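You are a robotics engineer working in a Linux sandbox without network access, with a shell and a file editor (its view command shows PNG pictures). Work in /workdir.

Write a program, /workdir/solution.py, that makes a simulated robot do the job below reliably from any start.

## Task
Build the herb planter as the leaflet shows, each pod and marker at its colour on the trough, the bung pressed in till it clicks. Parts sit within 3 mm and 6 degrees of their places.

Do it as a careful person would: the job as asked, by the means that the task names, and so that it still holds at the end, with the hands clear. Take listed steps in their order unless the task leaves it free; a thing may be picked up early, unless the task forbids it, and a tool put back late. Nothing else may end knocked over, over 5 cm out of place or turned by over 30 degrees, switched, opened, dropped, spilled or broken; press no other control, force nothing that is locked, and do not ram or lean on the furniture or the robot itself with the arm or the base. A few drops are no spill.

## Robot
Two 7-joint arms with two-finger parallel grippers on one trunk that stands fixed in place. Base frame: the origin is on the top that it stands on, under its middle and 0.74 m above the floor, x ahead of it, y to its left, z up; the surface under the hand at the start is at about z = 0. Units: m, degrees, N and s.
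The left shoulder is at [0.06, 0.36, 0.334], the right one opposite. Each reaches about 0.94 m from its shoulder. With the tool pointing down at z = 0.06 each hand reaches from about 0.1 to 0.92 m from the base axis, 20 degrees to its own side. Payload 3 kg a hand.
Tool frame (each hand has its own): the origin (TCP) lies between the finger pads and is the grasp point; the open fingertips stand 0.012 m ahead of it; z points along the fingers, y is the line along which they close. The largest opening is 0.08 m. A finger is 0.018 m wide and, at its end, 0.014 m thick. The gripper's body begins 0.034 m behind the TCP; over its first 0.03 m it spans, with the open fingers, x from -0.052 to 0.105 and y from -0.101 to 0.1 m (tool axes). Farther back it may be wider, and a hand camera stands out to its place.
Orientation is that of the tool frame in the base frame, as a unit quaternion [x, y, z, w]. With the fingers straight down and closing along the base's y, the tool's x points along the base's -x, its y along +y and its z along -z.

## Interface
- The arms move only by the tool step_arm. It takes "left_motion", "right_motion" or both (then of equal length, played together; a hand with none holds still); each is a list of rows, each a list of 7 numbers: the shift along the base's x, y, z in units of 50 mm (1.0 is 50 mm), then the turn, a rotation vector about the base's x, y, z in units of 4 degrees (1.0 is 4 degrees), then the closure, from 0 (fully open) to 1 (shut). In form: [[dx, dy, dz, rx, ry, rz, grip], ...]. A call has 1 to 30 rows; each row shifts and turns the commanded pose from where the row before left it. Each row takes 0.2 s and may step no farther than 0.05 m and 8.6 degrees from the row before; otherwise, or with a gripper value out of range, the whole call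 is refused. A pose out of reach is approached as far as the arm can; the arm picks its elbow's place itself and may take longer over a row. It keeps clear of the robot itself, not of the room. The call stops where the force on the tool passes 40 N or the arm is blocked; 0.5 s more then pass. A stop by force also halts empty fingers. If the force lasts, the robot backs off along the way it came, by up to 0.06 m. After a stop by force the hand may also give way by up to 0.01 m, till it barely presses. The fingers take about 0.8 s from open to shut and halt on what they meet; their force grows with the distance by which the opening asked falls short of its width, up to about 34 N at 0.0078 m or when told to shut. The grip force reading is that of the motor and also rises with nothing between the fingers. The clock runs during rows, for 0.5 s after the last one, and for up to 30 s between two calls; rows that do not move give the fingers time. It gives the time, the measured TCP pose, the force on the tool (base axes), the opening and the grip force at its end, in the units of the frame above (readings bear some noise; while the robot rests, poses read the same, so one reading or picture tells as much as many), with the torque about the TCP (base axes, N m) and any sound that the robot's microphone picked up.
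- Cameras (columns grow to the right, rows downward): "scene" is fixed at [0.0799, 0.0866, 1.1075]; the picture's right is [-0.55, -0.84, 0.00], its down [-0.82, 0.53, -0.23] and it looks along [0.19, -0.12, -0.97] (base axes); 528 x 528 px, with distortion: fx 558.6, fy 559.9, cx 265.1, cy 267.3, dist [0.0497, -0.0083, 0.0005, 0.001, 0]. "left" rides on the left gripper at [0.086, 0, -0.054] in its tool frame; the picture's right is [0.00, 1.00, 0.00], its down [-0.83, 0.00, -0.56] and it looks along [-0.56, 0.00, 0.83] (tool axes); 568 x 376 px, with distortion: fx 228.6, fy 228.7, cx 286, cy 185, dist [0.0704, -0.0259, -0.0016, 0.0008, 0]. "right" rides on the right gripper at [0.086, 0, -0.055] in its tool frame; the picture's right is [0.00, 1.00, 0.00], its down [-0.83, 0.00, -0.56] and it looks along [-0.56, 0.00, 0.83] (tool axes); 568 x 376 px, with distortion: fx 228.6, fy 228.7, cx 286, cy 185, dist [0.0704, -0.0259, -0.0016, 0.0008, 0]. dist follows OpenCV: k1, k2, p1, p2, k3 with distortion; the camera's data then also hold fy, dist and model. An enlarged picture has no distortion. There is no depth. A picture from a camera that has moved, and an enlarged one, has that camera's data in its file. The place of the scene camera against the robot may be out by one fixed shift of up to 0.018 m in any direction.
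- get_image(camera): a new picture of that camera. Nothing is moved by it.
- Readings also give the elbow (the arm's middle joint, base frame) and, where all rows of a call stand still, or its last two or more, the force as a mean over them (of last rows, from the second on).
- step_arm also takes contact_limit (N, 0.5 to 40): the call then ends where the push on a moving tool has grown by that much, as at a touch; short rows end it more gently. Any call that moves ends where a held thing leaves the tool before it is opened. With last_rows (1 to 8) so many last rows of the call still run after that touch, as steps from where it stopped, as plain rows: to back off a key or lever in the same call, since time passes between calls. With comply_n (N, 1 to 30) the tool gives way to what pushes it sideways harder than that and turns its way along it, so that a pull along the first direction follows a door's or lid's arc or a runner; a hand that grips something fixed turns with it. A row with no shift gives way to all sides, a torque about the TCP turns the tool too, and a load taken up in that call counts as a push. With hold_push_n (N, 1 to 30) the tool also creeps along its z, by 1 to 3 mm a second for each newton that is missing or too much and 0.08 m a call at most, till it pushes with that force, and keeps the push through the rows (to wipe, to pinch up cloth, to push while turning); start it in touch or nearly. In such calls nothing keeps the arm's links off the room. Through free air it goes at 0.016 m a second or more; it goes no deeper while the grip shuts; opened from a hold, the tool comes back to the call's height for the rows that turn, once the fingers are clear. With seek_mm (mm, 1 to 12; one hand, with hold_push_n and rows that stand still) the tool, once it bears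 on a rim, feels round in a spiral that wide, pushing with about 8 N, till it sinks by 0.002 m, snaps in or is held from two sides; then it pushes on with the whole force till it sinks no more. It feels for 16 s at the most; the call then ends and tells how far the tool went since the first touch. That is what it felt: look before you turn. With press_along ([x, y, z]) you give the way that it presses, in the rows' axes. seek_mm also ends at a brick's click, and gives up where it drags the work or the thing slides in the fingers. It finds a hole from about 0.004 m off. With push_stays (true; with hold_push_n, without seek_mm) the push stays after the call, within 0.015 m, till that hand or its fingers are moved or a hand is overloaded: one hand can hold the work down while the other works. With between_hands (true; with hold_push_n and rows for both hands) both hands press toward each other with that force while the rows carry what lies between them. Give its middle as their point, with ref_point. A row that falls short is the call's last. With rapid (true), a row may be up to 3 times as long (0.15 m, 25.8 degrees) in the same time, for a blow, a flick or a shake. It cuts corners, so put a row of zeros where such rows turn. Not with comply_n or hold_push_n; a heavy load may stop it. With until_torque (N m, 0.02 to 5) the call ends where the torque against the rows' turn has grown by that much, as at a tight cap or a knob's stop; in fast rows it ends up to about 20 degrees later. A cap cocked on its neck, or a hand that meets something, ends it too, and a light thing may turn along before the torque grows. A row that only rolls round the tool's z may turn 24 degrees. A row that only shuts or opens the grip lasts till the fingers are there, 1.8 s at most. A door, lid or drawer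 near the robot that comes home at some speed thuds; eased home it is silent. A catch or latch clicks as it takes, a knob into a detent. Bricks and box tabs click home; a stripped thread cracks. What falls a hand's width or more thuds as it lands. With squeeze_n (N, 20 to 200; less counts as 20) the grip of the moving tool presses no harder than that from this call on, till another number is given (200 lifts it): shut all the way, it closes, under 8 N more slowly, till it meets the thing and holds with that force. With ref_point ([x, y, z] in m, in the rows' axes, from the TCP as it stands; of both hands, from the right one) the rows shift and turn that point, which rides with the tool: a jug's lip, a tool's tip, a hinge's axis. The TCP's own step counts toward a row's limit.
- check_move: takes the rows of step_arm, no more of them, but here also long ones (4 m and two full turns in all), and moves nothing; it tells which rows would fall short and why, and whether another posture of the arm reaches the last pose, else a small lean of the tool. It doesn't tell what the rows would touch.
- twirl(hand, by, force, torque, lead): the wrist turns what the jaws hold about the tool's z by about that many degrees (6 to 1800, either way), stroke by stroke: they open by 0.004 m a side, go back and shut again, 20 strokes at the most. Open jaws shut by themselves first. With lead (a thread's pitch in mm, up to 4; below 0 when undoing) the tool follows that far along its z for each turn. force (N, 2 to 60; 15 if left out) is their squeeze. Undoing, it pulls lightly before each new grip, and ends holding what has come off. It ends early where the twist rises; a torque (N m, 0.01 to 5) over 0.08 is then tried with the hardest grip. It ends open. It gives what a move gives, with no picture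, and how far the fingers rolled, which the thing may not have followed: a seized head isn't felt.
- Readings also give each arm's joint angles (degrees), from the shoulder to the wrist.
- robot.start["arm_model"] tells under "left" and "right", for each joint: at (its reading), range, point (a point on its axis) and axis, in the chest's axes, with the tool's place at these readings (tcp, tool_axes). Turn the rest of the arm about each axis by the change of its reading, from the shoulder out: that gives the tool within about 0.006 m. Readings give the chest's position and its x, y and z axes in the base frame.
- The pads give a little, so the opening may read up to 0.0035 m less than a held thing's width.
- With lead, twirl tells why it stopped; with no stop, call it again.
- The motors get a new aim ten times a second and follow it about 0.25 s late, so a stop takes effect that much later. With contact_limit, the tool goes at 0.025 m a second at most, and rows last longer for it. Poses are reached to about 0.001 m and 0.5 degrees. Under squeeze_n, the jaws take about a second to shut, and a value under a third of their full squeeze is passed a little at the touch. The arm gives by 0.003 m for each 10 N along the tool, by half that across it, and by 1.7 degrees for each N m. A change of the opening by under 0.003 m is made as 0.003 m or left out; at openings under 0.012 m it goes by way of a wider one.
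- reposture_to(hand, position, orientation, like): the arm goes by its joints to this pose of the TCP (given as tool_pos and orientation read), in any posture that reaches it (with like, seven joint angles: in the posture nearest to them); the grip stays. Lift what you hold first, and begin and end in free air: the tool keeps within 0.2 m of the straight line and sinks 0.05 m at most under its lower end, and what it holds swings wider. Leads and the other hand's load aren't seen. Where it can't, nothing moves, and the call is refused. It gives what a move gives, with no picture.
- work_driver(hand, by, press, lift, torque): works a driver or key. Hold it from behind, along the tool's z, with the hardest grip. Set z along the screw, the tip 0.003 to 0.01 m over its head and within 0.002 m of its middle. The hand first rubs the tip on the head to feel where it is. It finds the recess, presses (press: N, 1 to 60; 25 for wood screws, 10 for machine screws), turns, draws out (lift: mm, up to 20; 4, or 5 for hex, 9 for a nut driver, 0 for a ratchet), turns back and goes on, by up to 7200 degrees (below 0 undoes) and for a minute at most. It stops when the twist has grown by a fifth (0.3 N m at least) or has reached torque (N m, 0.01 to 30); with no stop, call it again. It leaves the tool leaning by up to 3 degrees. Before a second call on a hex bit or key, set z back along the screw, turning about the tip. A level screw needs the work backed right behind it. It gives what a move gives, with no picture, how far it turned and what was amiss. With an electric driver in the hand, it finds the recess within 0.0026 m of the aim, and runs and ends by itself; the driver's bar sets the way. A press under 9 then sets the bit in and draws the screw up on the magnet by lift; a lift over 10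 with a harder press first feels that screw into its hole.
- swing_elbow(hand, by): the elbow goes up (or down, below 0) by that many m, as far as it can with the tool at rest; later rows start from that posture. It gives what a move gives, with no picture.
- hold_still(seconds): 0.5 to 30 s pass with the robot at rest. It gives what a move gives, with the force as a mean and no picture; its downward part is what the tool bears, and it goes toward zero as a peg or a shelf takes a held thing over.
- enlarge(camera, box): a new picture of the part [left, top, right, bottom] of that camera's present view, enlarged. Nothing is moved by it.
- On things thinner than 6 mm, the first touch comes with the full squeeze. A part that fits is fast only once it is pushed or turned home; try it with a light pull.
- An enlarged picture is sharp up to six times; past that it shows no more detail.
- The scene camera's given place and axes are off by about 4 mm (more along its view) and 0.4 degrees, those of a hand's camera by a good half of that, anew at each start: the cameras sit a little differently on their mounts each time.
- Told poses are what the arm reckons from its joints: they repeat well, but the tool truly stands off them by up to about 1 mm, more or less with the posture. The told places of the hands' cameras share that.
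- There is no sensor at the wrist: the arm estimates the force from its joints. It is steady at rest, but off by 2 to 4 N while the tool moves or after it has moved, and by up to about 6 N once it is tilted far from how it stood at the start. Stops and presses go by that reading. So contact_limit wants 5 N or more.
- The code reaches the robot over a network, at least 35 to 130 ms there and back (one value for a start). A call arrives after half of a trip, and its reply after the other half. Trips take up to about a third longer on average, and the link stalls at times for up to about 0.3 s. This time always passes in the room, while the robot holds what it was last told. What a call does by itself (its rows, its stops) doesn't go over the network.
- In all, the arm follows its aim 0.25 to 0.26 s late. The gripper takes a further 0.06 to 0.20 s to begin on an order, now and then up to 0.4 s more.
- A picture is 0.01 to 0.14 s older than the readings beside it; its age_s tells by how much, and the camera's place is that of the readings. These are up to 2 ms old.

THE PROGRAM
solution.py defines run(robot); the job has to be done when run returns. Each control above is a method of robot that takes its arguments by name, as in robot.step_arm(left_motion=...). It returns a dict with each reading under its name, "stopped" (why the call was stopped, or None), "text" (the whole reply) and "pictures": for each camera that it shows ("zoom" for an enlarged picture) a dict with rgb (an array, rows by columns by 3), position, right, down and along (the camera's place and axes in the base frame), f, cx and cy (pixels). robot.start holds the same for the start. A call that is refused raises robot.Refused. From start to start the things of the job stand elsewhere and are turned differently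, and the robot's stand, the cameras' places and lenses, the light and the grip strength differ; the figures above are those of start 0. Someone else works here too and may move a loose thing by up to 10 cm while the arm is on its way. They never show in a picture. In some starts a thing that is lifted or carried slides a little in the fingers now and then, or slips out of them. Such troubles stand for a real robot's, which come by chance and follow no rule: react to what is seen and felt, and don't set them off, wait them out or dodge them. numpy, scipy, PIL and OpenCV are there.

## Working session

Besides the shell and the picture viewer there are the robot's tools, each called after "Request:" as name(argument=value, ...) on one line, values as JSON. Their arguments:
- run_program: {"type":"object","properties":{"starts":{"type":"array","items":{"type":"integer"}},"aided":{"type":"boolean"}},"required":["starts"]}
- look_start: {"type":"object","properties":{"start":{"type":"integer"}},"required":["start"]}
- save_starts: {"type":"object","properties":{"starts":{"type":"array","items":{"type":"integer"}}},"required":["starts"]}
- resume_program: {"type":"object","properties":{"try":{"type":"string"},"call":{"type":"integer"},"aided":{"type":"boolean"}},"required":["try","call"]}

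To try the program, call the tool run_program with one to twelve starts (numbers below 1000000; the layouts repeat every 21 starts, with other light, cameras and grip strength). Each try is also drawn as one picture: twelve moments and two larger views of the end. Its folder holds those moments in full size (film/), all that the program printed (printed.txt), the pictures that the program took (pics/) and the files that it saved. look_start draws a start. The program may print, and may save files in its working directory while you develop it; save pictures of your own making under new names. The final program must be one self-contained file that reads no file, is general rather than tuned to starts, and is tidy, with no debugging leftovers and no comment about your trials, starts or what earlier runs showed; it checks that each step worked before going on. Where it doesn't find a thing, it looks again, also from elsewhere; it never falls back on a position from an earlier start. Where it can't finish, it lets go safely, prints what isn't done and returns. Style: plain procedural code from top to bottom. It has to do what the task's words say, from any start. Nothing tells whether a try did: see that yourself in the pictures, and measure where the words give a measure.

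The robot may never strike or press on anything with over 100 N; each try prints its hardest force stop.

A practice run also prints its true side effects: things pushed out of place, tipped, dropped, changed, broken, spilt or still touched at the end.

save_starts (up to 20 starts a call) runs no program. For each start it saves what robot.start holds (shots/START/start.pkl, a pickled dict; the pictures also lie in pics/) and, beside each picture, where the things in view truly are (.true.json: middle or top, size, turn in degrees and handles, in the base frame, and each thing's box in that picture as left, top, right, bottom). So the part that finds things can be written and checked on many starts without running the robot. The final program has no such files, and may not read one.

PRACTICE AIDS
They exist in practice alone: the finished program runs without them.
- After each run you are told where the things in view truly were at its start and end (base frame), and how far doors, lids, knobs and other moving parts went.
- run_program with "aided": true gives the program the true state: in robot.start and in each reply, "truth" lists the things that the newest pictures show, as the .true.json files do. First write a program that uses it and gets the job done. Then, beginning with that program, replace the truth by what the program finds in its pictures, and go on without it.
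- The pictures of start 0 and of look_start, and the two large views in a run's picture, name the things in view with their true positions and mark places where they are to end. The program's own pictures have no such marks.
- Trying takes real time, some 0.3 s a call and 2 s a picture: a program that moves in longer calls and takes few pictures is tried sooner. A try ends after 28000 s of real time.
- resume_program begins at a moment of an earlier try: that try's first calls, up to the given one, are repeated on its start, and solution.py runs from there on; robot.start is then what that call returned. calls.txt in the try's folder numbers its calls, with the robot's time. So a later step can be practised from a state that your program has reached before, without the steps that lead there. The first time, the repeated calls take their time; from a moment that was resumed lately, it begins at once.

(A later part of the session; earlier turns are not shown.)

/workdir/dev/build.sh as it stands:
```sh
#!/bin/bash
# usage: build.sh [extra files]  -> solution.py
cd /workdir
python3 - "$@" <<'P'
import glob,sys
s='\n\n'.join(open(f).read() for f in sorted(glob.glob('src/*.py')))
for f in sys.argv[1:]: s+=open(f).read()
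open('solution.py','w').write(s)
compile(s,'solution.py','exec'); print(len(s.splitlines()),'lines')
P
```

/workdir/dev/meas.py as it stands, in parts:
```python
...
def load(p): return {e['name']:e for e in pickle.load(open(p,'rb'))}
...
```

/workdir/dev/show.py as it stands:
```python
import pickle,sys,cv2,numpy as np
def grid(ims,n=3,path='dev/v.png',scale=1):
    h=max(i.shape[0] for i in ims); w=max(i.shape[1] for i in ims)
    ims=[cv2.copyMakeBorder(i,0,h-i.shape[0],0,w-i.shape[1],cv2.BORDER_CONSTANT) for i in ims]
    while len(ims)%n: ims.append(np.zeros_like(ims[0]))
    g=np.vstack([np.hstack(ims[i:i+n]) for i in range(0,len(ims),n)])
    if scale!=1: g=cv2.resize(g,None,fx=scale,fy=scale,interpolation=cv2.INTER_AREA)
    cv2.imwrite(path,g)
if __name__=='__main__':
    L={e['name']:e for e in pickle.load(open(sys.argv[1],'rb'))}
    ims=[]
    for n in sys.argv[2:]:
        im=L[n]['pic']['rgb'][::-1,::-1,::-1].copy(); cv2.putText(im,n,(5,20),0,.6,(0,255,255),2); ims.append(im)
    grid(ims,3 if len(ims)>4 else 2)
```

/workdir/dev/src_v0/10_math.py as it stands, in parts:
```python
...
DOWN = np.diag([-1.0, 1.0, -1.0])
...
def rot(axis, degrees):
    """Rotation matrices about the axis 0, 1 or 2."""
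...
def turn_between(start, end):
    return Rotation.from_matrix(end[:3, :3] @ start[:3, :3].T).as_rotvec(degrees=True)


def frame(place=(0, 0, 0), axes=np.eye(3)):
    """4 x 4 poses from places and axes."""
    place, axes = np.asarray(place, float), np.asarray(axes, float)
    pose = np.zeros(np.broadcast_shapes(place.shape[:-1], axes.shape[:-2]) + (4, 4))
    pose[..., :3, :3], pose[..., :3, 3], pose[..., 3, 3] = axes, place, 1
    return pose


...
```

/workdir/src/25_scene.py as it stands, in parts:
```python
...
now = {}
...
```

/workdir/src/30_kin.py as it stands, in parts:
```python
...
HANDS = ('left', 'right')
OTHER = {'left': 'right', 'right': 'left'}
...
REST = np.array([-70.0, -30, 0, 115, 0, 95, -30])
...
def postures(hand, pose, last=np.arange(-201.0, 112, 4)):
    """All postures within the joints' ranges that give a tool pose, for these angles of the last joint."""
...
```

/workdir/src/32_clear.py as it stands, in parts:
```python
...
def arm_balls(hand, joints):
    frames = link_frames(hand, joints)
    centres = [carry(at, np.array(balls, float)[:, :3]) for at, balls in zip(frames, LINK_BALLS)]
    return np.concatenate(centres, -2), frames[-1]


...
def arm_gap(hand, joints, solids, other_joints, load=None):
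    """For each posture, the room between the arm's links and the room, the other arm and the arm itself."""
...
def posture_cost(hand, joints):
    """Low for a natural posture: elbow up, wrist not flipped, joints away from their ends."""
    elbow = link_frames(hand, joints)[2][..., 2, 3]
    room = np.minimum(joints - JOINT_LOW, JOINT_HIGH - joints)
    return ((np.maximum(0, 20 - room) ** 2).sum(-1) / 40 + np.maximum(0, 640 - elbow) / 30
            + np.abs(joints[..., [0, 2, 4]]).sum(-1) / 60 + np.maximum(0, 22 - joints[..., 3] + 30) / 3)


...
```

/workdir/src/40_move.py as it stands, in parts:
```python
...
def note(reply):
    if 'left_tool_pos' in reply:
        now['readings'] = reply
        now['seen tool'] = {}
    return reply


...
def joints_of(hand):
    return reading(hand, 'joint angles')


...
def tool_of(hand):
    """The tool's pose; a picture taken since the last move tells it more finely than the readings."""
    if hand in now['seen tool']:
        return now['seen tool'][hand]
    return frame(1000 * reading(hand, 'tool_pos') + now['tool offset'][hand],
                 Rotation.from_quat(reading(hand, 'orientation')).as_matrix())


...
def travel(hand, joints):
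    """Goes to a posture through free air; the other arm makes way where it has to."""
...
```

```bash
cd /workdir; cat src/75_survey.py src/80_handle.py src/90_run.py
```

```text
# ---------------------------------------------------------------- looking round

# The hand, the point that it looks at (in the mat's frame), and the bearing, slant and distance of its view.
VIEWPOINTS = [('left', (0, 20, 40), 0, 42, 340), ('left', (-60, 0, 40), -90, 12, 400), ('left', (-200, -30, 40), 180, 15, 390),
              ('right', (250, 0, 40), 0, 25, 400), ('right', (290, 0, 40), 70, 8, 420), ('right', (40, 0, 40), 100, 30, 380),
              ('right', (230, -20, 40), 180, 15, 400)]
MORE_VIEWPOINTS = [('right', (0, -50, 30), 15, 45, 300), ('right', (150, -170, 0), -150, 10, 340), ('left', (-280, 0, 30), 20, 25, 360),
                   ('left', (-120, -160, 0), 160, 10, 340), ('right', (400, 30, 0), -40, 20, 380), ('left', (0, 110, 30), -90, 0, 330)]
SEARCH_ORDER = ['plate', 'bar', 'post', 'float', 'tube', 'pod', 'marker', 'bung', 'dome', 'basket']


def views_from(hand, target, bearing, slant, reach):
    return wide_views(hand) if aim_camera(hand, np.array(target, float), bearing, slant, reach) else []


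def views_over_mat(hand, target, *sight):
    return views_from(hand, carry(now['mat'], target), *sight)


def lost_parts():
    return [part for part in now['parts'] if part['pose'] is None]


def locate_lost(views, floors=(0, MAT_TOP)):
    for kind in sorted(dict.fromkeys(part['kind'] for part in lost_parts()), key=lambda kind: SEARCH_ORDER.index(family(kind))):
        locate(views, [part for part in lost_parts() if part['kind'] == kind], floors)


def sight_trough():
    """Looks down on the table from high up until the trough is seen; gives the views."""
    views = []
    for hand, target, bearing in (('left', (330, -90, 30), 0), ('left', (330, 60, 30), -60), ('right', (330, -240, 30), 60)):
        views += views_from(hand, target, bearing, 5, 470)
        trough = find_trough(views) if views else None
        if trough is not None:
            return views, trough
    return views, None


def survey():
    """Finds the trough, the leaflet and the parts, and gives the order of the herbs' labels; None if that fails."""
    views, trough = sight_trough()
    if trough is None:
        return None
    now['mat'] = trough
    for viewpoint in VIEWPOINTS:
        views += views_over_mat(*viewpoint)
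    now['mat'] = now['trough'] = calibrate(views, trough)
    balance_colours(views, now['trough'])
    fixtures = placed(now['mat'], GROUND + HOLDERS) + [find_leaflet(views)]
    for viewpoint in MORE_VIEWPOINTS + [None]:
        now['fixtures'] = fixtures
        locate_lost(views)
        herbs = read_labels(views)
        if viewpoint is None or (herbs and not lost_parts()):
            return herbs
        now['fixtures'] = fixtures + UNSEEN[:2]
        views += views_over_mat(*viewpoint)


def search(part):
    """Looks for a lost part: round the place where it was last seen, then everywhere."""
    spot = np.array([*part['last seen'][:2], 30])
    hand = 'left' if spot[1] > now['mat'][1, 3] else 'right'
    inward = -90 if hand == 'left' else 90
    sights = [(hand, spot, inward, 5, 340), (hand, spot, 0, 25, 340), (hand, spot, 180, 15, 340), (OTHER[hand], spot, -inward, 15, 380)]
    sights += [(hand, carry(now['mat'], target), *sight) for hand, target, *sight in VIEWPOINTS + MORE_VIEWPOINTS]
    views, part['sought'] = [], True
    for count, sight in enumerate(sights, 1):
        views += views_from(*sight)
        if count in (2, 4, 8, 11, len(sights)) and views:
            locate_lost(views)
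            if part['pose'] is None:
                locate_lost(views, (14, TOP, SEAT_HEIGHTS['dome'][0]))
            if part['pose'] is not None:
                return True
    return False
# ---------------------------------------------------------------- taking and placing

GENTLE_GRIP, FIRM_GRIP = 20, 200
TOUCH = 7
BUNG_PUSH = 30


def box_of(part):
    return carry(part['pose'], corners_of(part['kind']))


def lose(part, why):
    part.update({'last seen': carry(part['pose'], middle_of(part['kind'])), 'pose': None, 'seat': None, 'sought': False})
    raise Setback('the %s %s' % (part['kind'], why))


def go_to(hand, joints):
    if not travel(hand, joints):
        raise Setback('the %s arm found no free way' % hand)
    play(hand, [np.zeros(6)])


def come_down(hand, tool, way, height, stride=5):
    """Lines the tool up with a pose where it is, then comes down along a way to a height over it; stops at a touch."""
    start = aim_of(hand)
    above = shifted(tool, way * max(height, (start[:3, 3] - tool[:3, 3]) @ way))
    rows = rows_to(start, above, 5) + rows_to(above, shifted(tool, way * height), stride)
    return play(hand, rows + [np.zeros(6)], contact_limit=TOUCH + 2)


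def rise(hand):
    """Takes a hand, with what it holds, straight up until it is clear of everything."""
    scene = scene_for(hand)
    tools = np.array([shifted(tool_of(hand), height * UP) for height in range(0, 260, 10)])
    clear = ball_gap(scene['solids'], tools, scene['balls']) > 19
    if not clear[0]:
        top = tools[clear.argmax() if clear.any() else 12]
        slow = shifted(tools[0], UP * min(18, top[2, 3] - tools[0][2, 3]))
        play(hand, rows_to(tools[0], slow, 6) + rows_to(slow, top, 15) + [np.zeros(6)])


def refit(views, part, spreads):
    """Corrects a loose part's pose from close views; if the last one does not show it there, it counts as lost."""
    score, pose = stood_up(views, part, *rated(views, part, part['pose'], spreads))
    if min(score, rated(views[-1:], part, pose, [[0.5] * 6])[0]) < 0.8 * LIKELY:
        lose(part, 'is not where it was')
    part['pose'] = levelled(part['kind'], pose)


def take(part, plan):
    """Looks at a part from above, then from nearer, grips it and lifts it."""
    hand, hold, kind = plan['hand'], plan['hold'], part['kind']
    set_jaws(hand, hold['width'] + SPARE_OPENING)
    go_to(hand, plan['joints'])
    pose, way, views = plan['pose'], unit((plan['top'] - plan['tool'])[:3, 3]), []
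    for height, spreads in ((24, [[6, 6, 2, 5, 5, 8], [2, 2, 1.5, 4, 4, 3]]), (0, [[1.5, 1.5, 1.5, 3, 3, 2]])):
        views.append(close_up(hand, box_of(part), 6 + height / 2))
        refit(views, part, spreads)
        pose = frame(part['pose'][:3, 3], tip_onto(pose[:3, 2], part['pose'][:3, 2]) @ pose[:3, :3]) if is_round(kind) else part['pose']
        tool = pose @ hold['tool']
        balls = np.vstack([PALM_BALLS, finger_balls(opening_of(hand))])
        if np.linalg.norm((tool - plan['tool'])[:3, 3]) > 12 or ball_gap(solids_around(part), tool, balls) < -1:
            raise Setback('the %s has to be taken another way' % kind)
        if come_down(hand, tool, way, height, 5 if height else 3):
            if (tool_of(hand) - tool)[:3, 3] @ way > 3:
                raise Setback('the hand met something on its way to the %s' % kind)
            play(hand, [np.append(0.8 * way, np.zeros(3)), np.zeros(6)])
    set_jaws(hand, 0, squeeze_n=FIRM_GRIP if kind in ('plate', 'bar', 'post', 'bung') else GENTLE_GRIP)
    if not -4 < opening_of(hand) - hold['width'] < 2:
        set_jaws(hand, max(opening_of(hand), hold['width']) + SPARE_OPENING)
        raise Setback('the fingers did not close on the %s' % kind)
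    in_hand = inverse(tool_of(hand)) @ pose
    in_hand[1, 3] -= carry(in_hand, hold['tool'][:3, 3])[1]
    part.update({'in hand': in_hand, 'width': opening_of(hand), 'seat': None})
    now['held'][hand] = part
    rise(hand)
    check_held(hand)


def check_held(hand):
    part = now['held'][hand]
    part['pose'] = tool_of(hand) @ part['in hand']
    if opening_of(hand) < min(part['width'] / 2, part['width'] - 8) or (opening_of(hand) < part['width'] - 2 and part['width'] < 16):
        now['held'][hand] = None
        lose(part, 'has slipped out of the fingers')


def look_in_hand(hand, views):
    """Measures how the part sits in the fingers, where it may have slid."""
    part, tool = now['held'][hand], tool_of(hand)
    fits = []
    for spreads in ([[0.8, 0.6, 0.8, 0.6, 0.5, 0.6]], [[5, 1, 7, 2, 12, 3], [1.5, 0.6, 1.5, 1, 3, 1]]):
        pose = tool @ part['in hand']
        for spread in spreads:
            pose, score, _ = fit(views, part['kind'], pose, spread, [], tool, 0.15)
        fits.append((score / (1.12 if fits else 1), pose))
    score, part['pose'] = best_of(fits)
    part['in hand'] = inverse(tool) @ part['pose']
    return score


def look_at_trough(views, part):
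    """Measures the trough's pose in close views round a part; gives how it has changed."""
    hiders = [solid for other in now['parts'] if other['pose'] is not None
              for solid in placed(other['pose'], solids_of(other['kind']))]
    pose, score = now['trough'], 0
    pivot = frame([*part['pose'][:2, 3], TOP], pose[:3, :3])
    for spread in ([3, 3, 1, 0.1, 0.1, 1], [0.7, 0.7, 0.7, 0.1, 0.1, 0.3]):
        pose, score, _ = fit(views, 'trough', pose, spread, hiders, pivot, 0.15)
    if score < 0.2:
        raise Setback('the trough is not where it was')
    change = pose @ inverse(now['trough'])
    set_trough(pose)
    return change


def seated(family_name):
    return [part for part in now['parts'] if family(part['kind']) == family_name and part['seat'] is not None]


def sink(hand, place):
    """Takes the TCP over a place, then down to it, slowly at first, until it touches; gives how far short it is."""
    start = aim_of(hand)
    over = frame([*place[:2], start[2, 3]], start[:3, :3])
    way = max(0, start[2, 3] - place[2] + 1.5)
    slow = shifted(over, -UP * min(9, way))
    rows = rows_to(start, over, 2) + rows_to(over, slow, 1) + rows_to(slow, shifted(over, -UP * way), 4.5)
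    play(hand, rows + [np.zeros(6)], contact_limit=TOUCH)
    return tool_of(hand)[2, 3] - place[2]


def let_go(hand):
    part = now['held'][hand]
    part['pose'] = levelled(part['kind'], tool_of(hand) @ part['in hand'])
    set_jaws(hand, part['width'] + SPARE_OPENING)
    now['held'][hand] = None
    rise(hand)


def line_up(hand, pose, step):
    """Looks at the held part and its seat, comes down to just over the rim, and looks again until the part stands
    square over it. Gives the part's pose at the seat as it is seen from there."""
    part = now['held'][hand]
    kind = part['kind']
    depth = depth_of(kind) if step else 0
    for look in range(4):
        check_held(hand)
        views = [close_up(hand, box_of(part))]
        if step:
            views.append(close_up(hand, carry(pose, [(x, y, depth + z) for x in (-30, 30) for y in (-30, 30) for z in (0, 20)])))
        look_in_hand(hand, views)
        if step:
            pose = look_at_trough(views, part) @ pose
        if is_round(kind):
            pose = frame(pose[:3, 3], tip_onto(part['pose'][:3, 2], pose[:3, 2]) @ part['pose'][:3, :3])
        askew = np.linalg.norm(turn_between(part['pose'], pose))
        if look and askew < 0.3 + 0.15 * look and np.linalg.norm((pose - part['pose'])[:2, 3]) < 2:
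            break
        if come_down(hand, pose @ inverse(part['in hand']), UP, depth + 5):
            raise Setback('the %s met something on its way down' % kind)
    return pose


def put(hand, goal):
    """Carries the held part over its goal, lines it up, and lowers it until it sits."""
    part, step = now['held'][hand], goal['step']
    kind = part['kind']
    hold = {'tool': inverse(part['in hand']), 'width': part['width']}
    chosen = stance(hand, part, ways_to_put(part, hold, goal), joints_of(hand))
    if chosen is None:
        raise Setback('the %s cannot be put there as it is held' % kind)
    go_to(hand, chosen['joints'])
    short = chosen['pose'][2, 3] - seat_pose(step)[2, 3] if step else 0
    pose = line_up(hand, shifted(chosen['pose'], -short * UP), step)
    place = pose[:3, 3] - tool_of(hand)[:3, :3] @ part['in hand'][:3, 3]
    allowed = np.inf if step is None else depth_of(kind) - 2.5 if kind == 'bung' else short + 2
    left = sink(hand, place)
    if left > allowed:
        play(hand, [np.zeros(6)] * 3, hold_push_n=10, seek_mm=3, press_along=[0, 0, -1])
        left = sink(hand, np.append(aim_of(hand)[:2, 3], place[2]))
    check_held(hand)
    if left > allowed:
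        raise Setback('the %s stuck %.0f mm short of its seat' % (kind, left))
    let_go(hand)
    if step:
        part.update(pose=levelled(kind, pose), seat=step)


def press_home(hand, part):
    """Presses the bung with the shut fingertips until it clicks."""
    hold = {'tool': frame([0, 0, corners_of('bung')[-1, 2] + depth_of('bung') + 14], DOWN), 'width': -SPARE_OPENING}
    chosen = stance(hand, part, ways_to_take(part, hold), joints_of(hand))
    if chosen is None:
        raise Setback('the bung cannot be reached')
    set_jaws(hand, 0, squeeze_n=GENTLE_GRIP)
    go_to(hand, chosen['joints'])
    come_down(hand, chosen['tool'], UP, 3)
    sink(hand, chosen['tool'][:3, 3] - UP * (depth_of('bung') + 2))
    play(hand, [np.zeros(6)] * 12, hold_push_n=BUNG_PUSH, press_along=[0, 0, -1])
    rise(hand)


def confirm(hand, part):
    """Checks in a picture that a part sits at its seat."""
    views = [close_up(hand, box_of(part), 25)]
    look_at_trough(views, part)
    pose, score, seen = fit(views, part['kind'], part['pose'], [1.5, 1.5, 1.5, 2, 2, 1], solids_around(part))
    return score, pose
# ---------------------------------------------------------------- the job

def steps_for(herbs):
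    """The leaflet's steps in their order: the kind of part and its place on the trough."""
    pots = [(k * PITCH, 8) for k in (-1, 0, 1)]
    steps = ([('plate', (0, 8))] + [('basket', pot) for pot in pots] + [(herb + ' pod', pot) for herb, pot in zip(herbs, pots)]
             + [('dome', pot) for pot in pots] + [(herb + ' marker', (pot[0], -39)) for herb, pot in zip(herbs, pots)]
             + [('bung', (-121, -30)), ('tube', (121, -30)), ('float', (121, -30)), ('post', (148, 8)), ('post', (-148, 8)),
                ('bar', (0, 8))])
    return [{'kind': kind, 'place': place} for kind, place in steps]


def choose(step):
    """The part for a step and the plan for moving it: to its seat, or else to a spot where it lies better."""
    for part in lost_parts():
        if not part['sought']:
            search(part)
    parts = [part for part in now['parts'] if part['kind'] == step['kind'] and part['seat'] is None]
    if all(part['pose'] is None for part in parts) and not search(parts[0]):
        raise Setback('the %s is nowhere to be seen' % step['kind'])
    parts = sorted((part for part in parts if part['pose'] is not None), key=lambda part: -part['pose'][0, 3])
    plans = []
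    for part in parts:
        if not any(plan and plan['cost'] < 12 for plan, _ in plans):
            plans.append((plan_move(part, seat_goal(part, step)), part))
    for tilt in RESTS[family(step['kind'])] if not any(plan for plan, _ in plans) else []:
        plans = [(plan_move(part, spot_goal(part, tilt)), part) for part in parts if tilt < tilt_of(part['pose']) + 12]
        if any(plan for plan, _ in plans):
            break
    plans = [(plan, part) for plan, part in plans if plan]
    if not plans:
        raise Setback('no way was found to take the %s' % step['kind'])
    return min(plans, key=lambda entry: entry[0]['cost'])


def try_step(step):
    """One go at a step; tells whether its part now sits at its seat."""
    hand = next((hand for hand in HANDS if now['held'][hand]), None)
    if hand:
        part = now['held'][hand]
        goal = seat_goal(part, step)
    else:
        plan, part = choose(step)
        hand, goal = plan['hand'], plan['goal']
        take(part, plan)
    put(hand, goal)
    if goal['step'] is None:
        return False
    if part['kind'] == 'bung':
        press_home(hand, part)
    confirm(hand, part)
    return True


def do_step(step):
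    for _ in range(6):
        try:
            if try_step(step):
                return True
        except Setback as setback:
            print('Trying again: %s.' % setback)
            for hand in HANDS:
                rise(hand)
    return False


def run(robot):
    now.clear()
    now.update({'robot': robot, 'trough': None, 'fixtures': UNSEEN})
    for name, first in (('closure', 0), ('refused', []), ('aim', None), ('held', None), ('camera fix', np.eye(4)), ('tool offset', np.zeros(3)), ('colour cast', np.zeros(2))):
        now[name] = dict.fromkeys(HANDS, first)
    now['parts'] = [{'kind': step['kind'], 'pose': None, 'seat': None, 'sought': True, 'last seen': np.array([330.0, -90, 0])} for step in steps_for(HERBS)]
    note(robot.start)
    now['aim'] = {hand: tool_of(hand) for hand in HANDS}
    travel('right', REST)
    herbs = survey()
    if herbs is None:
        print('Nothing is built: the trough or its labels could not be made out.')
        return
    for step in steps_for(herbs):
        if not do_step(step):
            print('Not done:', step)
            break
    for hand in HANDS:
        travel(hand, REST)
```

```bash
cd /workdir; cat dev/tail.py dev/x1.py dev/lib.py dev/ov.py dev/p1.py; grep -v 'stops so far' runs/019_start0/printed.txt | head -80 | cut -c1-260
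```

```text
# ======== development logging
import pickle as _pk, time as _tm, traceback as _tb
np.set_printoptions(precision=2,suppress=True,linewidth=190)
_LOG={'views':[],'fits':[],'events':[]}
_LOUD=[False]; _KEYS=set()
def _t(): return '[%4d %3d]'%(now['readings'].get('t',0),len(_LOG['views']))
def _pv(p): return np.concatenate([p[:3,3],[tilt_of(p),heading(p[:3,0])]])
def _d(a,b): return np.concatenate([(inverse(a)@b)[:3,3],Rotation.from_matrix((inverse(a)@b)[:3,:3]).as_rotvec(degrees=True)])
def _state(): return {k:_pk.loads(_pk.dumps(now.get(k))) for k in ('parts','mat','trough','fixtures','camera fix','colour cast')}
def _wrap(name,before=None,after=None):
    f=globals()[name]
    def g(*a,**k):
        c=before(*a,**k) if before else None
        r=f(*a,**k)
        if after: after(r,c,*a,**k)
        return r
    globals()[name]=g
def _photo(v,c,*a):
    v['id']=len(_LOG['views']); _LOG['views'].append({k:x for k,x in v.items() if k not in('rgb','smooth')})
_wrap('photograph',after=_photo)
def _note(r,c,reply):
    s={k:v for k,v in reply.items() if k not in _KEYS} if _KEYS and 'left_tool_pos' in reply else None
    if not _KEYS: _KEYS.update(reply); _KEYS.update(['stopped','text','pictures','truth']+[h+x for h in HANDS for x in ('_mean force'," joints allow a turn about the tool's z of")])
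    if reply.get('stopped') or s: print(_t(),'     stopped:',str(reply.get('stopped')).replace('the force on the tool changed by as much as was asked','touch').split('; the commanded')[0][:160],s or '')
    if 'text' in reply: _LOG['events'].append((len(_LOG['views']),reply['text'],reply.get('truth')))
_wrap('note',after=_note)
def _ev(tag,part,views,**k): _LOG['fits'].append(dict(tag=tag,kind=part['kind'],pose=part['pose'],idx=[p is part for p in now['parts']].index(True),views=[v['id'] for v in views],state=_state(),**k))
def _survey(r,c):
    print(_t(),'survey',r,_pv(now['trough']),{h:_d(np.eye(4),now['camera fix'][h]) for h in HANDS})
    print('   ',' | '.join('%s %s'%(p['kind'],'LOST' if p['pose'] is None else '%.2f'%p['score']+(' t%d'%tilt_of(p['pose']) if tilt_of(p['pose'])>2 else '')) for p in now['parts'])); _LOG['world']=_state()
_wrap('survey',after=_survey)
_wrap('choose',before=lambda s:_tm.process_time(),after=lambda r,c,s:print(_t(),'== %s: %s cost %.0f lean %.0f yaw %.0f at %s %s (%.0fs)'%(s['kind'],r[0]['hand'],r[0]['cost'],angle(r[0]['tool'][:3,2],-UP),heading(r[0]['tool'][:3,0]),_pv(r[1]['pose']).round(),'' if r[0]['goal']['step'] else 'STAGE',_tm.process_time()-c)))
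_wrap('search',before=lambda p:print(_t(),'search',p['kind'],p['last seen']),after=lambda r,c,p:print(_t(),'  found',r and (_pv(p['pose']),'%.2f'%p['score'])))
def _stood(r,c,views,part,score,pose):
    if _LOUD[0]: print(_t(),'   refit %.2f (was %.2f)'%(r[0],part['score']),(r[1]-part['pose'])[:3,3],'tilt %.1f free %.2f/%.1f'%(tilt_of(r[1]),score,tilt_of(pose))); _ev('refit',dict.__call__(part) if 0 else part,views,result=r)
_wrap('stood_up',after=_stood)
_r0=refit
def refit(*a):
    _LOUD[0]=True
    try: return _r0(*a)
    finally: _LOUD[0]=False
_wrap('take',after=lambda r,c,p,plan:print(_t(),'   held %.1f'%p['width'],_d(inverse(plan['hold']['tool']),p['in hand'])))
def _lih(r,c,h,views):
    p=now['held'][h]; k=p['kind']; b=np.array([[0,0,0.],[0,0,corners_of(k)[-1,2]]]); d=carry(p['in hand'],b)-carry(c,b)
    print(_t(),'   in hand %.2f bottom %s top %s turn %s'%(r,d[0],d[1],turn_between(c,p['in hand']))); _ev('hand',p,views,prior=c,hand=h)
_wrap('look_in_hand',before=lambda h,v:now['held'][h]['in hand'],after=_lih)
_wrap('look_at_trough',before=lambda v,p:now['trough'],after=lambda r,c,v,p:(print(_t(),'   trough',_d(c,now['trough'])[[0,1,2,5]]),_ev('trough',p,v,result=(0,now['trough']),prior=c)))
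def _sink(r,c,h,b):
    p=now['held'][h]; print(_t(),'   sink left %.1f'%r,'F',reading(h,'contact_force'),'off',tool_of(h)[:2,3]-b[:2],'at',carry(inverse(now['trough']),(tool_of(h)@p['in hand'])[:3,3]) if p else '','open %.1f'%opening_of(h))
_wrap('sink',before=lambda h,b:tool_of(h),after=_sink)
def _play(r,c,h,rows,**o):
    if 'hold_push_n' in o: print(_t(),'   push moved',(tool_of(h)-c)[:3,3],'F',reading(h,'contact_force'))
_wrap('play',before=lambda h,*a,**o:tool_of(h),after=_play)
_wrap('confirm',after=lambda r,c,h,p:(print(_t(),'   confirm %.2f'%r[0],_d(p['pose'],r[1])),_ev('confirm',p,[_LOG['views'][-1]|{'id':len(_LOG['views'])-1}],result=r)))
_run=run
def run(robot):
    try: _run(robot)
    except Exception: _tb.print_exc(); print(_tb.format_exc())
    finally:
        _LOG['end']=_state(); _pk.dump(_LOG,open('log.pkl','wb')); print('cpu %.0f'%_tm.process_time())

# explore the depths: accept any stop well below the rim, and go on deeper than guessed
_s1=sink
def sink(hand,place):
    p=now['held'][hand]
    if p is None or p['kind'] not in ('tube','post','pod','float'): return _s1(hand,place)
    k=p['kind']
    _s1(hand,place-UP*(10 if k=='post' else 3))
    left=tool_of(hand)[2,3]-place[2]
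    if left<depth_of(k)-5 and abs(left)>0.7 and k in ('tube','post') and not seated(k):
        print('ADJUST',k,left)
        o={'tube':'float','post':'bar'}[k]; SEAT_HEIGHTS[o]=tuple(x+left+.5 for x in SEAT_HEIGHTS[o]); SEAT_HEIGHTS[k]=(SEAT_HEIGHTS[k][0]+left+.5,TOP)
        return 0
    return 0 if left<depth_of(k)-8 else left
import glob,pickle,sys,time
sys.path.insert(0,'/workdir/dev')
from show import grid
for _f in sorted(glob.glob('/workdir/src/*.py')): exec(compile(open(_f).read(),_f,'exec'))
np.set_printoptions(precision=2,suppress=True,linewidth=170)
STARTS=[0,1,3,4,5,6,8,9,11,12,14,17]
def reset():
    now.clear(); now['colour cast']={h:np.zeros(2) for h in HANDS}; now['parts']=[]; now['camera fix']={h:np.eye(4) for h in HANDS}
    now.update(trough=None,fixtures=[],held={h:None for h in HANDS},refused={h:[] for h in HANDS})
def prep(v):
    v['smooth']=cv2.GaussianBlur(np.float32(v['rgb']),(0,0),0.7); return v
def survey_of(s):
    V,t=pickle.load(open(f'/workdir/runs/012_start{s}/survey.pkl','rb'))
    return [prep(v) for p in V for v in p],t
def kind_of(n):
    for a,b in (('basil','green'),('thyme','purple'),('chives','yellow')):
        if a in n: return n.replace(a,b)
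    return n.split()[-1]
def draw(v,items,hiders=(),flip=True,scale=1):
    im=cv2.resize(v['rgb'][:,:,::-1].copy(),None,fx=scale,fy=scale,interpolation=cv2.INTER_CUBIC)
    for kind,pose in items:
        eye=camera_of(v)[:3,3]; P,T,N,C=outline(kind,pose,eye)
        P=P[(P-eye)@camera_of(v)[:3,2]>10]
        if len(P): P=P[~hidden(list(hiders)+hand_solids(v['tool'],v['opening']),eye,P)]
        for a in (project(v,P)+.5)*scale-.5:
            if abs(a).max()<5000: cv2.circle(im,(int(a[0]*16),int(a[1]*16)),14,(255,0,255),-1,cv2.LINE_AA,4)
    return im[::-1,::-1].copy() if flip else im
def pv(p): return np.concatenate([p[:3,3],[angle(p[:3,2],UP),heading(p[:3,0])]])
def load_run(d):
    d=d if d.startswith('runs') else glob.glob('/workdir/runs/'+d+'*')[0]
    L=pickle.load(open(d+'/log.pkl','rb')); L['files']=sorted(glob.glob(d+'/pics/*_zoom.png'),key=lambda f:int(f.split('/')[-1].split('_')[0])); return L
def view_of(L,i):
    v=dict(L['views'][i]); v['rgb']=cv2.imread(L['files'][i])[:,:,::-1].copy(); v['id']=i; return prep(v)
def restore(L,e):
    reset(); now.update(pickle.loads(pickle.dumps(e['state']))); return [view_of(L,i) for i in e['views']],now['parts'][e['idx']]
def label(im,t): cv2.putText(im,t,(5,18),0,.55,(0,255,255),2); return im
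exec(open('/workdir/dev/lib.py').read())
L=load_run(sys.argv[1]); ims=[]
for i in map(int,sys.argv[2:]):
    i-=1; E=[e for e in L['fits'] if e['views'][-1]==i or (i in e['views'] and e['tag']!='refit')]
    reset(); now.update(L['world']); v=view_of(L,i); items=[]
    for e in E:
        restore(L,e); items.append(('trough',e['result'][1]) if e['tag']=='trough' else (e['kind'],e['result'][1] if 'result' in e else e['pose']))
    ims.append(label(draw(v,items),str(i+1)+' '+' '.join(e['tag'] for e in E)))
grid(ims,3 if len(ims)>4 else 2)
exec(open('/workdir/dev/lib.py').read())
def world(s):
    reset(); now.update(pickle.load(open(f'dev/world{s}.pkl','rb')))
    now['readings']={h+'_joint angles':REST for h in HANDS}
def desc(plan):
    H=plan['hold']['tool']; return '%s c%.0f lean%.0f yaw%.0f tau%.0f up%.0f'%(plan['hand'][0],plan['cost'],angle(plan['tool'][:3,2],-UP),heading(plan['tool'][:3,0]),angle(H[:3,2],-UP),(plan['top']-plan['tool'])[2,3])
if __name__=='__main__':
  for s in (map(int,sys.argv[1:]) if sys.argv[1:] else STARTS):
    world(s); t00=time.time()
    for step in steps_for(HERBS):
        for k in range(4):
            t0=time.time()
            try: plan,part=choose(step)
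            except Setback as e: print(s,e); break
            ch=stance(plan['hand'],part,ways_to_put(part,plan['hold'],plan['goal']),plan['joints'])
            print(s,step['kind'],'t%.0f'%tilt_of(part['pose']),desc(plan),'| put c%.0f lean%.0f yaw%.0f z%.1f up%.0f'%(ch['cost'],angle(ch['tool'][:3,2],-UP),heading(ch['tool'][:3,0]),ch['pose'][2,3],(ch['top']-ch['tool'])[2,3]),'' if plan['goal']['step'] else 'STAGE t%.0f %s'%(tilt_of(ch['pose']),carry(inverse(now['mat']),ch['pose'][:3,3]).round()),'%.1fs'%(time.time()-t0),flush=True)
            part['pose']=levelled(part['kind'],ch['pose'])
            if plan['goal']['step']: part['pose']=seat_pose(step); part['seat']=step; break
            t=min(RESTS[family(part['kind'])],key=lambda t:abs(t-tilt_of(part['pose'])))
            z=part['pose'][:3,2]; part['pose']=levelled(part['kind'],resting(part['kind'],t,heading(z)+90,[*part['pose'][:2,3],round(carry(part['pose'],surface_of(part['kind']))[:,2].min())]))
    print(s,'total',time.time()-t00)
[  39  16] survey ['green', 'purple', 'yellow'] [347.41 -81.7    0.18   0.04 -87.24] {'left': array([ 1.51, -1.19, -1.47, -0.11, -0.14,  0.11]), 'right': array([-1.82,  3.06, -2.71, -0.  , -0.08,  0.09])}
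    plate 0.64 | basket 0.55 | basket 0.53 | basket 0.43 | green pod 0.54 | purple pod 0.54 | yellow pod 0.56 | dome 0.67 | dome 0.66 | dome 0.53 | green marker 0.78 | purple marker 0.70 | yellow marker 0.75 | bung 0.64 | tube 0.48 | float 0.77 | post 0.91 | p
[  39  16] == plate: left cost 7 lean 0 yaw 169 at [ 203. -100.   10.    0.   79.]  (0s)
[  82  17]    refit 0.76 (was 0.64) [ 0.66 -0.66 -0.79] tilt 0.1 free 0.76/0.3
[  86  18]    refit 0.74 (was 0.64) [ 0.05 -0.06  0.12] tilt 0.1 free 0.74/0.4
[  94  18]    held 22.9 [-0.02  0.37  0.19  0.3   0.08 -0.11]
[  96  20]    in hand 0.62 bottom [-1.64  0.19  0.2 ] top [-1.57  0.14  0.2 ] turn [-0.18 -0.28 -0.21]
[  96  20]    trough [0.44 0.4  0.05 0.  ]
[  98  22]    in hand 0.58 bottom [ 0.58 -0.32 -0.27] top [ 0.51 -0.31 -0.27] turn [0.02 0.26 0.14]
[  98  22]    trough [-0.05  0.27 -0.21 -0.  ]
[ 102  22]      stopped: stopped in row 11 (left hand): touch {'stopped in row 11 (left hand)': "the force on the tool changed by as much as was asked; the commanded pose now lies on the row's line, as far along as the tool got"}
[ 102  22]    sink left 5.9 F [ 0.2  0.4 -0.6] off [-0.05 -0.3 ] at [ 0.28  7.86 71.41] open 22.9
[ 106  22]      stopped: stopped in row 3 (left hand): it sank and bears again, or is held from two sides {'the left tool went since the first touch': [0.0008, 0.0007, -0.0058], 'stopped in row 3 (left hand)': 'it sank and bears again, or is held from two side
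[ 106  22]    push moved [ 0.8  0.3 -5.8] F [-0.7  1.3  3.7]
[ 107  22]    sink left 0.1 F [-0.7  1.4  3.2] off [ 0.1 -0.1] at [ 0.16  9.11 65.7 ] open 22.9
[ 111  23]    trough [-0.27 -0.12 -0.06 -0.03]
[ 111  23]    confirm 0.78 [ 0.23 -0.07 -0.06  0.31 -0.01  0.13]
[ 111  23] == basket: left cost 10 lean 0 yaw 159 at [ 369. -297.   10.    0.   39.]  (1s)
[ 117  24]    refit 0.52 (was 0.43) [ 1.08 -0.46  0.04] tilt 0.0 free 0.52/1.0
[ 122  25]    refit 0.54 (was 0.43) [-0.21 -0.07  0.08] tilt 0.1 free 0.54/0.6
[ 130  25]    held 50.0 [ 0.55 -0.08 -0.41 -0.08 -0.19 -0.07]
[ 133  27]    in hand 0.48 bottom [ 0.46  0.12 -0.37] top [ 0.54  0.2  -0.37] turn [ 0.09 -0.09 -0.  ]
[ 133  27]    trough [ 0.03 -0.17  0.11 -0.  ]
[ 135  29]    in hand 0.44 bottom [-0.02  0.2   0.11] top [ 0.1  -0.16  0.11] turn [-0.37 -0.12 -0.  ]
[ 135  29]    trough [-0.12  0.02 -0.25  0.01]
[ 140  29]    sink left 1.9 F [0.6 2.1 1.8] off [0.   0.11] at [-66.08   8.    35.41] open 50.0
[ 144  30]    trough [0.31 0.24 0.08 0.01]
[ 144  30]    confirm 0.50 [-0.53 -1.09  0.89 -0.67  0.19  0.  ]
[ 144  30] == basket: left cost 12 lean 0 yaw 13 at [ 290. -338.   10.    0.  118.]  (1s)
The left arm would not go there: it found no way there; nothing moved
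Trying again: the left arm found no free way.
[ 147  30] == basket: left cost 12 lean 0 yaw -17 at [ 290. -338.   10.    0.  118.]  (9s)
The left arm would not go there: it found no way there; nothing moved
Trying again: the left arm found no free way.
[ 157  30] == basket: left cost 13 lean 8 yaw 43 at [ 290. -338.   10.    0.  118.]  (8s)
The left arm would not go there: it found no way there; nothing moved
Trying again: the left arm found no free way.
[ 167  30] == basket: left cost 13 lean 8 yaw 28 at [ 290. -338.   10.    0.  118.]  (8s)
The left arm would not go there: it found no way there; nothing moved
Trying again: the left arm found no free way.
[ 177  30] == basket: left cost 14 lean 0 yaw -17 at [ 290. -338.   10.    0.  118.]  (9s)
The left arm would not go there: it found no way there; nothing moved
Trying again: the left arm found no free way.
[ 189  30] == basket: left cost 14 lean 0 yaw 28 at [ 290. -338.   10.    0.  118.]  (8s)
The left arm would not go there: it found no way there; nothing moved
Trying again: the left arm found no free way.
Not done: {'kind': 'basket', 'place': (0.0, 8)}
cpu 97
```

```bash
cd /workdir; grep -n -i 'force' runs/019_start0/printed.txt | cut -c1-330 | head -12; echo; cat runs/019_start0/calls.txt | cut -c1-220 | tail -75 | head -60; ls runs/019_start0
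```

```text
11:[ 102  22]      stopped: stopped in row 11 (left hand): touch {'stopped in row 11 (left hand)': "the force on the tool changed by as much as was asked; the commanded pose now lies on the row's line, as far along as the tool got"}
26:[ 140  29]      stopped: stopped in row 21 (left hand): the force on the tool passed its limit at 40 N (the readings are from after the stop) {'stops so far': '1, the hardest at 40 N', 'stopped in row 21 (left hand)': 'the force on the tool passed its limit at 40 N (the readings are from after the stop); the commanded pose is

17 21.4 s enlarge
18 21.4 s enlarge
19 23.8 s reposture_to
20 26.2 s reposture_to
21 29.6 s reposture_to
22 30.4 s step_arm
23 30.5 s enlarge
24 30.5 s enlarge
25 32.8 s reposture_to
26 33.6 s step_arm
27 33.7 s enlarge
28 33.7 s enlarge
29 35.1 s reposture_to
30 35.9 s step_arm
31 35.9 s enlarge
32 36.0 s enlarge
33 38.8 s reposture_to
34 39.6 s step_arm
35 39.7 s enlarge
36 39.7 s enlarge
37 71.9 s step_arm
38 76.0 s reposture_to
39 78.8 s reposture_to
40 81.4 s reposture_to
41 82.2 s step_arm
42 82.3 s enlarge
43 86.7 s step_arm
44 86.8 s enlarge
45 89.5 s step_arm
46 91.7 s step_arm
47 94.1 s step_arm
48 95.5 s reposture_to
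49 96.2 s step_arm
50 96.3 s enlarge
51 96.4 s enlarge
52 98.8 s step_arm
53 98.9 s enlarge
54 99.0 s enlarge
55 102.1 s step_arm
56 106.1 s step_arm
57 107.7 s step_arm
58 109.4 s step_arm
59 111.2 s step_arm
60 111.3 s enlarge
61 114.7 s step_arm
62 117.1 s reposture_to
63 117.8 s step_arm
64 117.9 s enlarge
65 122.2 s step_arm
66 122.3 s enlarge
67 125.1 s step_arm
68 127.6 s step_arm
69 130.0 s step_arm
70 132.6 s reposture_to
71 133.4 s step_arm
72 133.4 s enlarge
73 133.5 s enlarge
74 135.6 s step_arm
75 135.6 s enlarge
76 135.7 s enlarge
calls.txt
film
film.png
log.pkl
pics
printed.txt
solution.py
```

View /workdir/runs/019_start0/film.png

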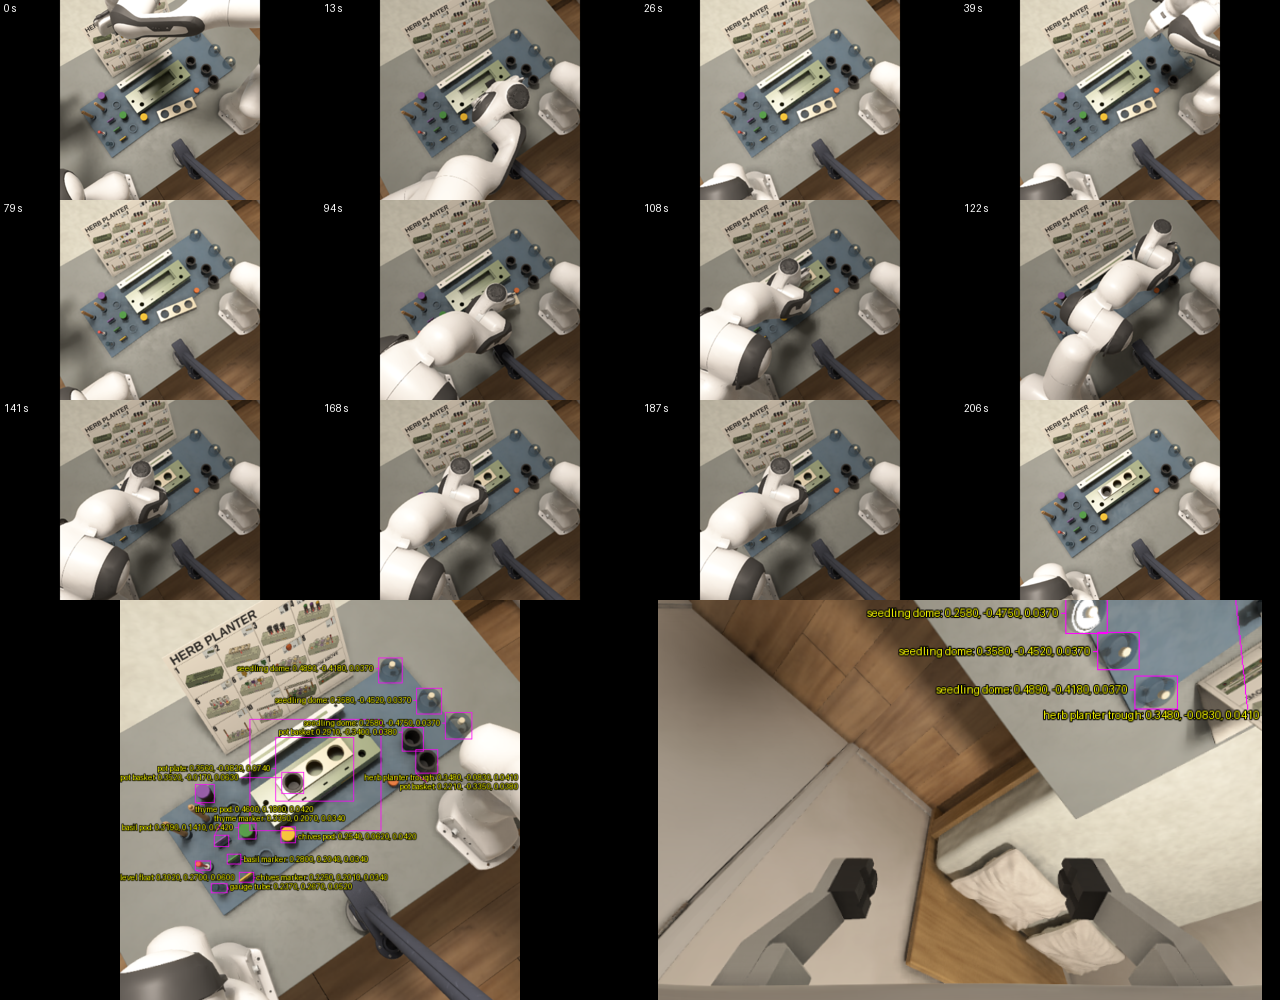

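```bash
cd /workdir; tail -16 runs/019_start0/calls.txt; python3 - <<'P'
import json,glob
f=glob.glob('shots/0/pics/*scene*.true.json')[0]
d=json.load(open(f))
d=d if isinstance(d,list) else d.get('things',d)
for t in d: print({k:v for k,v in t.items() if k not in('box',)})
P
cat > dev/x2.py <<'P'

def run(robot):
    now.clear()
    now.update({'robot': robot, 'trough': None, 'fixtures': [], 'parts': []})
    for name, first in (('closure', 0), ('refused', []), ('aim', None), ('held', None), ('camera fix', np.eye(4)), ('tool offset', np.zeros(3))):
        now[name] = dict.fromkeys(HANDS, first)
    note(robot.start)
    now['aim'] = {hand: tool_of(hand) for hand in HANDS}
    travel('right', REST)
    np.set_printoptions(precision=0,suppress=True,linewidth=200)
    def go(h,x,y,z,yaw):
        p=frame([x,y,z],rot(2,yaw)@DOWN); J=postures(h,p); 
        if not len(J): print(h,x,y,z,yaw,'no posture'); return
        J=J[np.argsort(posture_cost(h,J))[0]]
        C,T=arm_balls(h,J); O,_=arm_balls(OTHER[h],joints_of(OTHER[h]))
        g=arm_gap(h,J[None],[],joints_of(OTHER[h]))
        try:
            r=note(robot.reposture_to(hand=h,position=[x/1000,y/1000,z/1000],orientation=Rotation.from_matrix(p[:3,:3]).as_quat().tolist(),like=J.tolist())); print(h,x,y,z,yaw,'ok',g,J,joints_of(h)); return True
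        except robot.Refused as e:
            s=tool_of(h); d=np.concatenate([(p-s)[:3,3]/50,turn_between(s,p)/4])
            t=robot.check_move(**{h+'_motion':[[*(d/10).tolist(),0]]*10})['text']
            print(h,x,y,z,yaw,'REFUSED',g,J,t[:400])
    for yaw in (0,160):
        go('left',350,-100,250,yaw)
        for x,y in ((370,-300),(330,-340),(290,-338),(260,-338),(230,-338),(200,-338),(170,-300),(290,-420),(260,-480),(360,-480),(200,-250),(140,-200),(140,-100)):
            go('left',x,y,130,yaw)
    travel('left',REST)
    go('right',350,0,300,0)
    for x,y in ((330,270),(290,270),(260,270),(230,280),(200,280),(200,200),(300,340)):
        go('right',x,y,230,0)
P
dev/build.sh dev/x2.py
```

```text
76 135.7 s enlarge
77 140.7 s step_arm
78 142.5 s step_arm
79 144.0 s step_arm
80 144.1 s enlarge
81 147.1 s step_arm
82 157.6 s step_arm
83 167.7 s step_arm
84 177.1 s step_arm
85 187.5 s step_arm
86 189.2 s reposture_to
87 199.1 s step_arm
88 200.2 s reposture_to
89 202.8 s reposture_to
90 205.2 s reposture_to
91 206.0 s reposture_to
{'name': 'herb planter trough', 'centre': [0.348, -0.083, 0.041], 'size': [0.33, 0.105, 0.062], 'yaw': -87.0, 'tilt': 0, 'foot_top_z': [0.01, 0.072]}
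{'name': 'pot plate', 'centre': [0.204, -0.101, 0.018], 'size': [0.2, 0.058, 0.015], 'yaw': 79.0, 'tilt': 0, 'foot_top_z': [0.01, 0.025]}
{'name': 'pot basket', 'centre': [0.291, -0.34, 0.038], 'size': [0.052, 0.052, 0.055], 'yaw': -77.0, 'tilt': 0, 'foot_top_z': [0.01, 0.065]}
{'name': 'seedling dome', 'centre': [0.258, -0.475, 0.037], 'size': [0.059, 0.059, 0.053], 'yaw': 178.0, 'tilt': 0, 'foot_top_z': [0.01, 0.063]}
{'name': 'basil pod', 'centre': [0.319, 0.141, 0.042], 'size': [0.035, 0.035, 0.063], 'yaw': -87.0, 'tilt': 0, 'foot_top_z': [0.01, 0.073]}
{'name': 'basil marker', 'centre': [0.28, 0.204, 0.034], 'size': [0.034, 0.004, 0.046], 'yaw': -87.0, 'tilt': 0, 'foot_top_z': [0.011, 0.057]}
{'name': 'pot basket', 'centre': [0.221, -0.335, 0.038], 'size': [0.052, 0.052, 0.055], 'yaw': 93.0, 'tilt': 0, 'foot_top_z': [0.01, 0.065]}
{'name': 'seedling dome', 'centre': [0.358, -0.452, 0.037], 'size': [0.059, 0.059, 0.053], 'yaw': -9.0, 'tilt': 0, 'foot_top_z': [0.01, 0.063]}
{'name': 'thyme pod', 'centre': [0.46, 0.18, 0.042], 'size': [0.035, 0.035, 0.063], 'yaw': -155.0, 'tilt': 0, 'foot_top_z': [0.01, 0.073]}
{'name': 'thyme marker', 'centre': [0.335, 0.207, 0.034], 'size': [0.034, 0.004, 0.046], 'yaw': -87.0, 'tilt': 0, 'foot_top_z': [0.011, 0.057]}
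{'name': 'pot basket', 'centre': [0.37, -0.299, 0.038], 'size': [0.052, 0.052, 0.055], 'yaw': 141.0, 'tilt': 0, 'foot_top_z': [0.01, 0.065]}
{'name': 'seedling dome', 'centre': [0.489, -0.418, 0.037], 'size': [0.059, 0.059, 0.053], 'yaw': -102.0, 'tilt': 0, 'foot_top_z': [0.01, 0.063]}
{'name': 'chives pod', 'centre': [0.254, 0.062, 0.042], 'size': [0.035, 0.035, 0.063], 'yaw': -102.0, 'tilt': 0, 'foot_top_z': [0.01, 0.073]}
{'name': 'chives marker', 'centre': [0.225, 0.201, 0.034], 'size': [0.034, 0.004, 0.046], 'yaw': -87.0, 'tilt': 0, 'foot_top_z': [0.011, 0.057]}
{'name': 'gauge tube', 'centre': [0.237, 0.267, 0.052], 'size': [0.02, 0.02, 0.084], 'yaw': -87.0, 'tilt': 0, 'foot_top_z': [0.01, 0.094]}
{'name': 'level float', 'centre': [0.302, 0.27, 0.06], 'size': [0.013, 0.013, 0.1], 'yaw': -87.0, 'tilt': 0, 'foot_top_z': [0.01, 0.11]}
1810 lines
```

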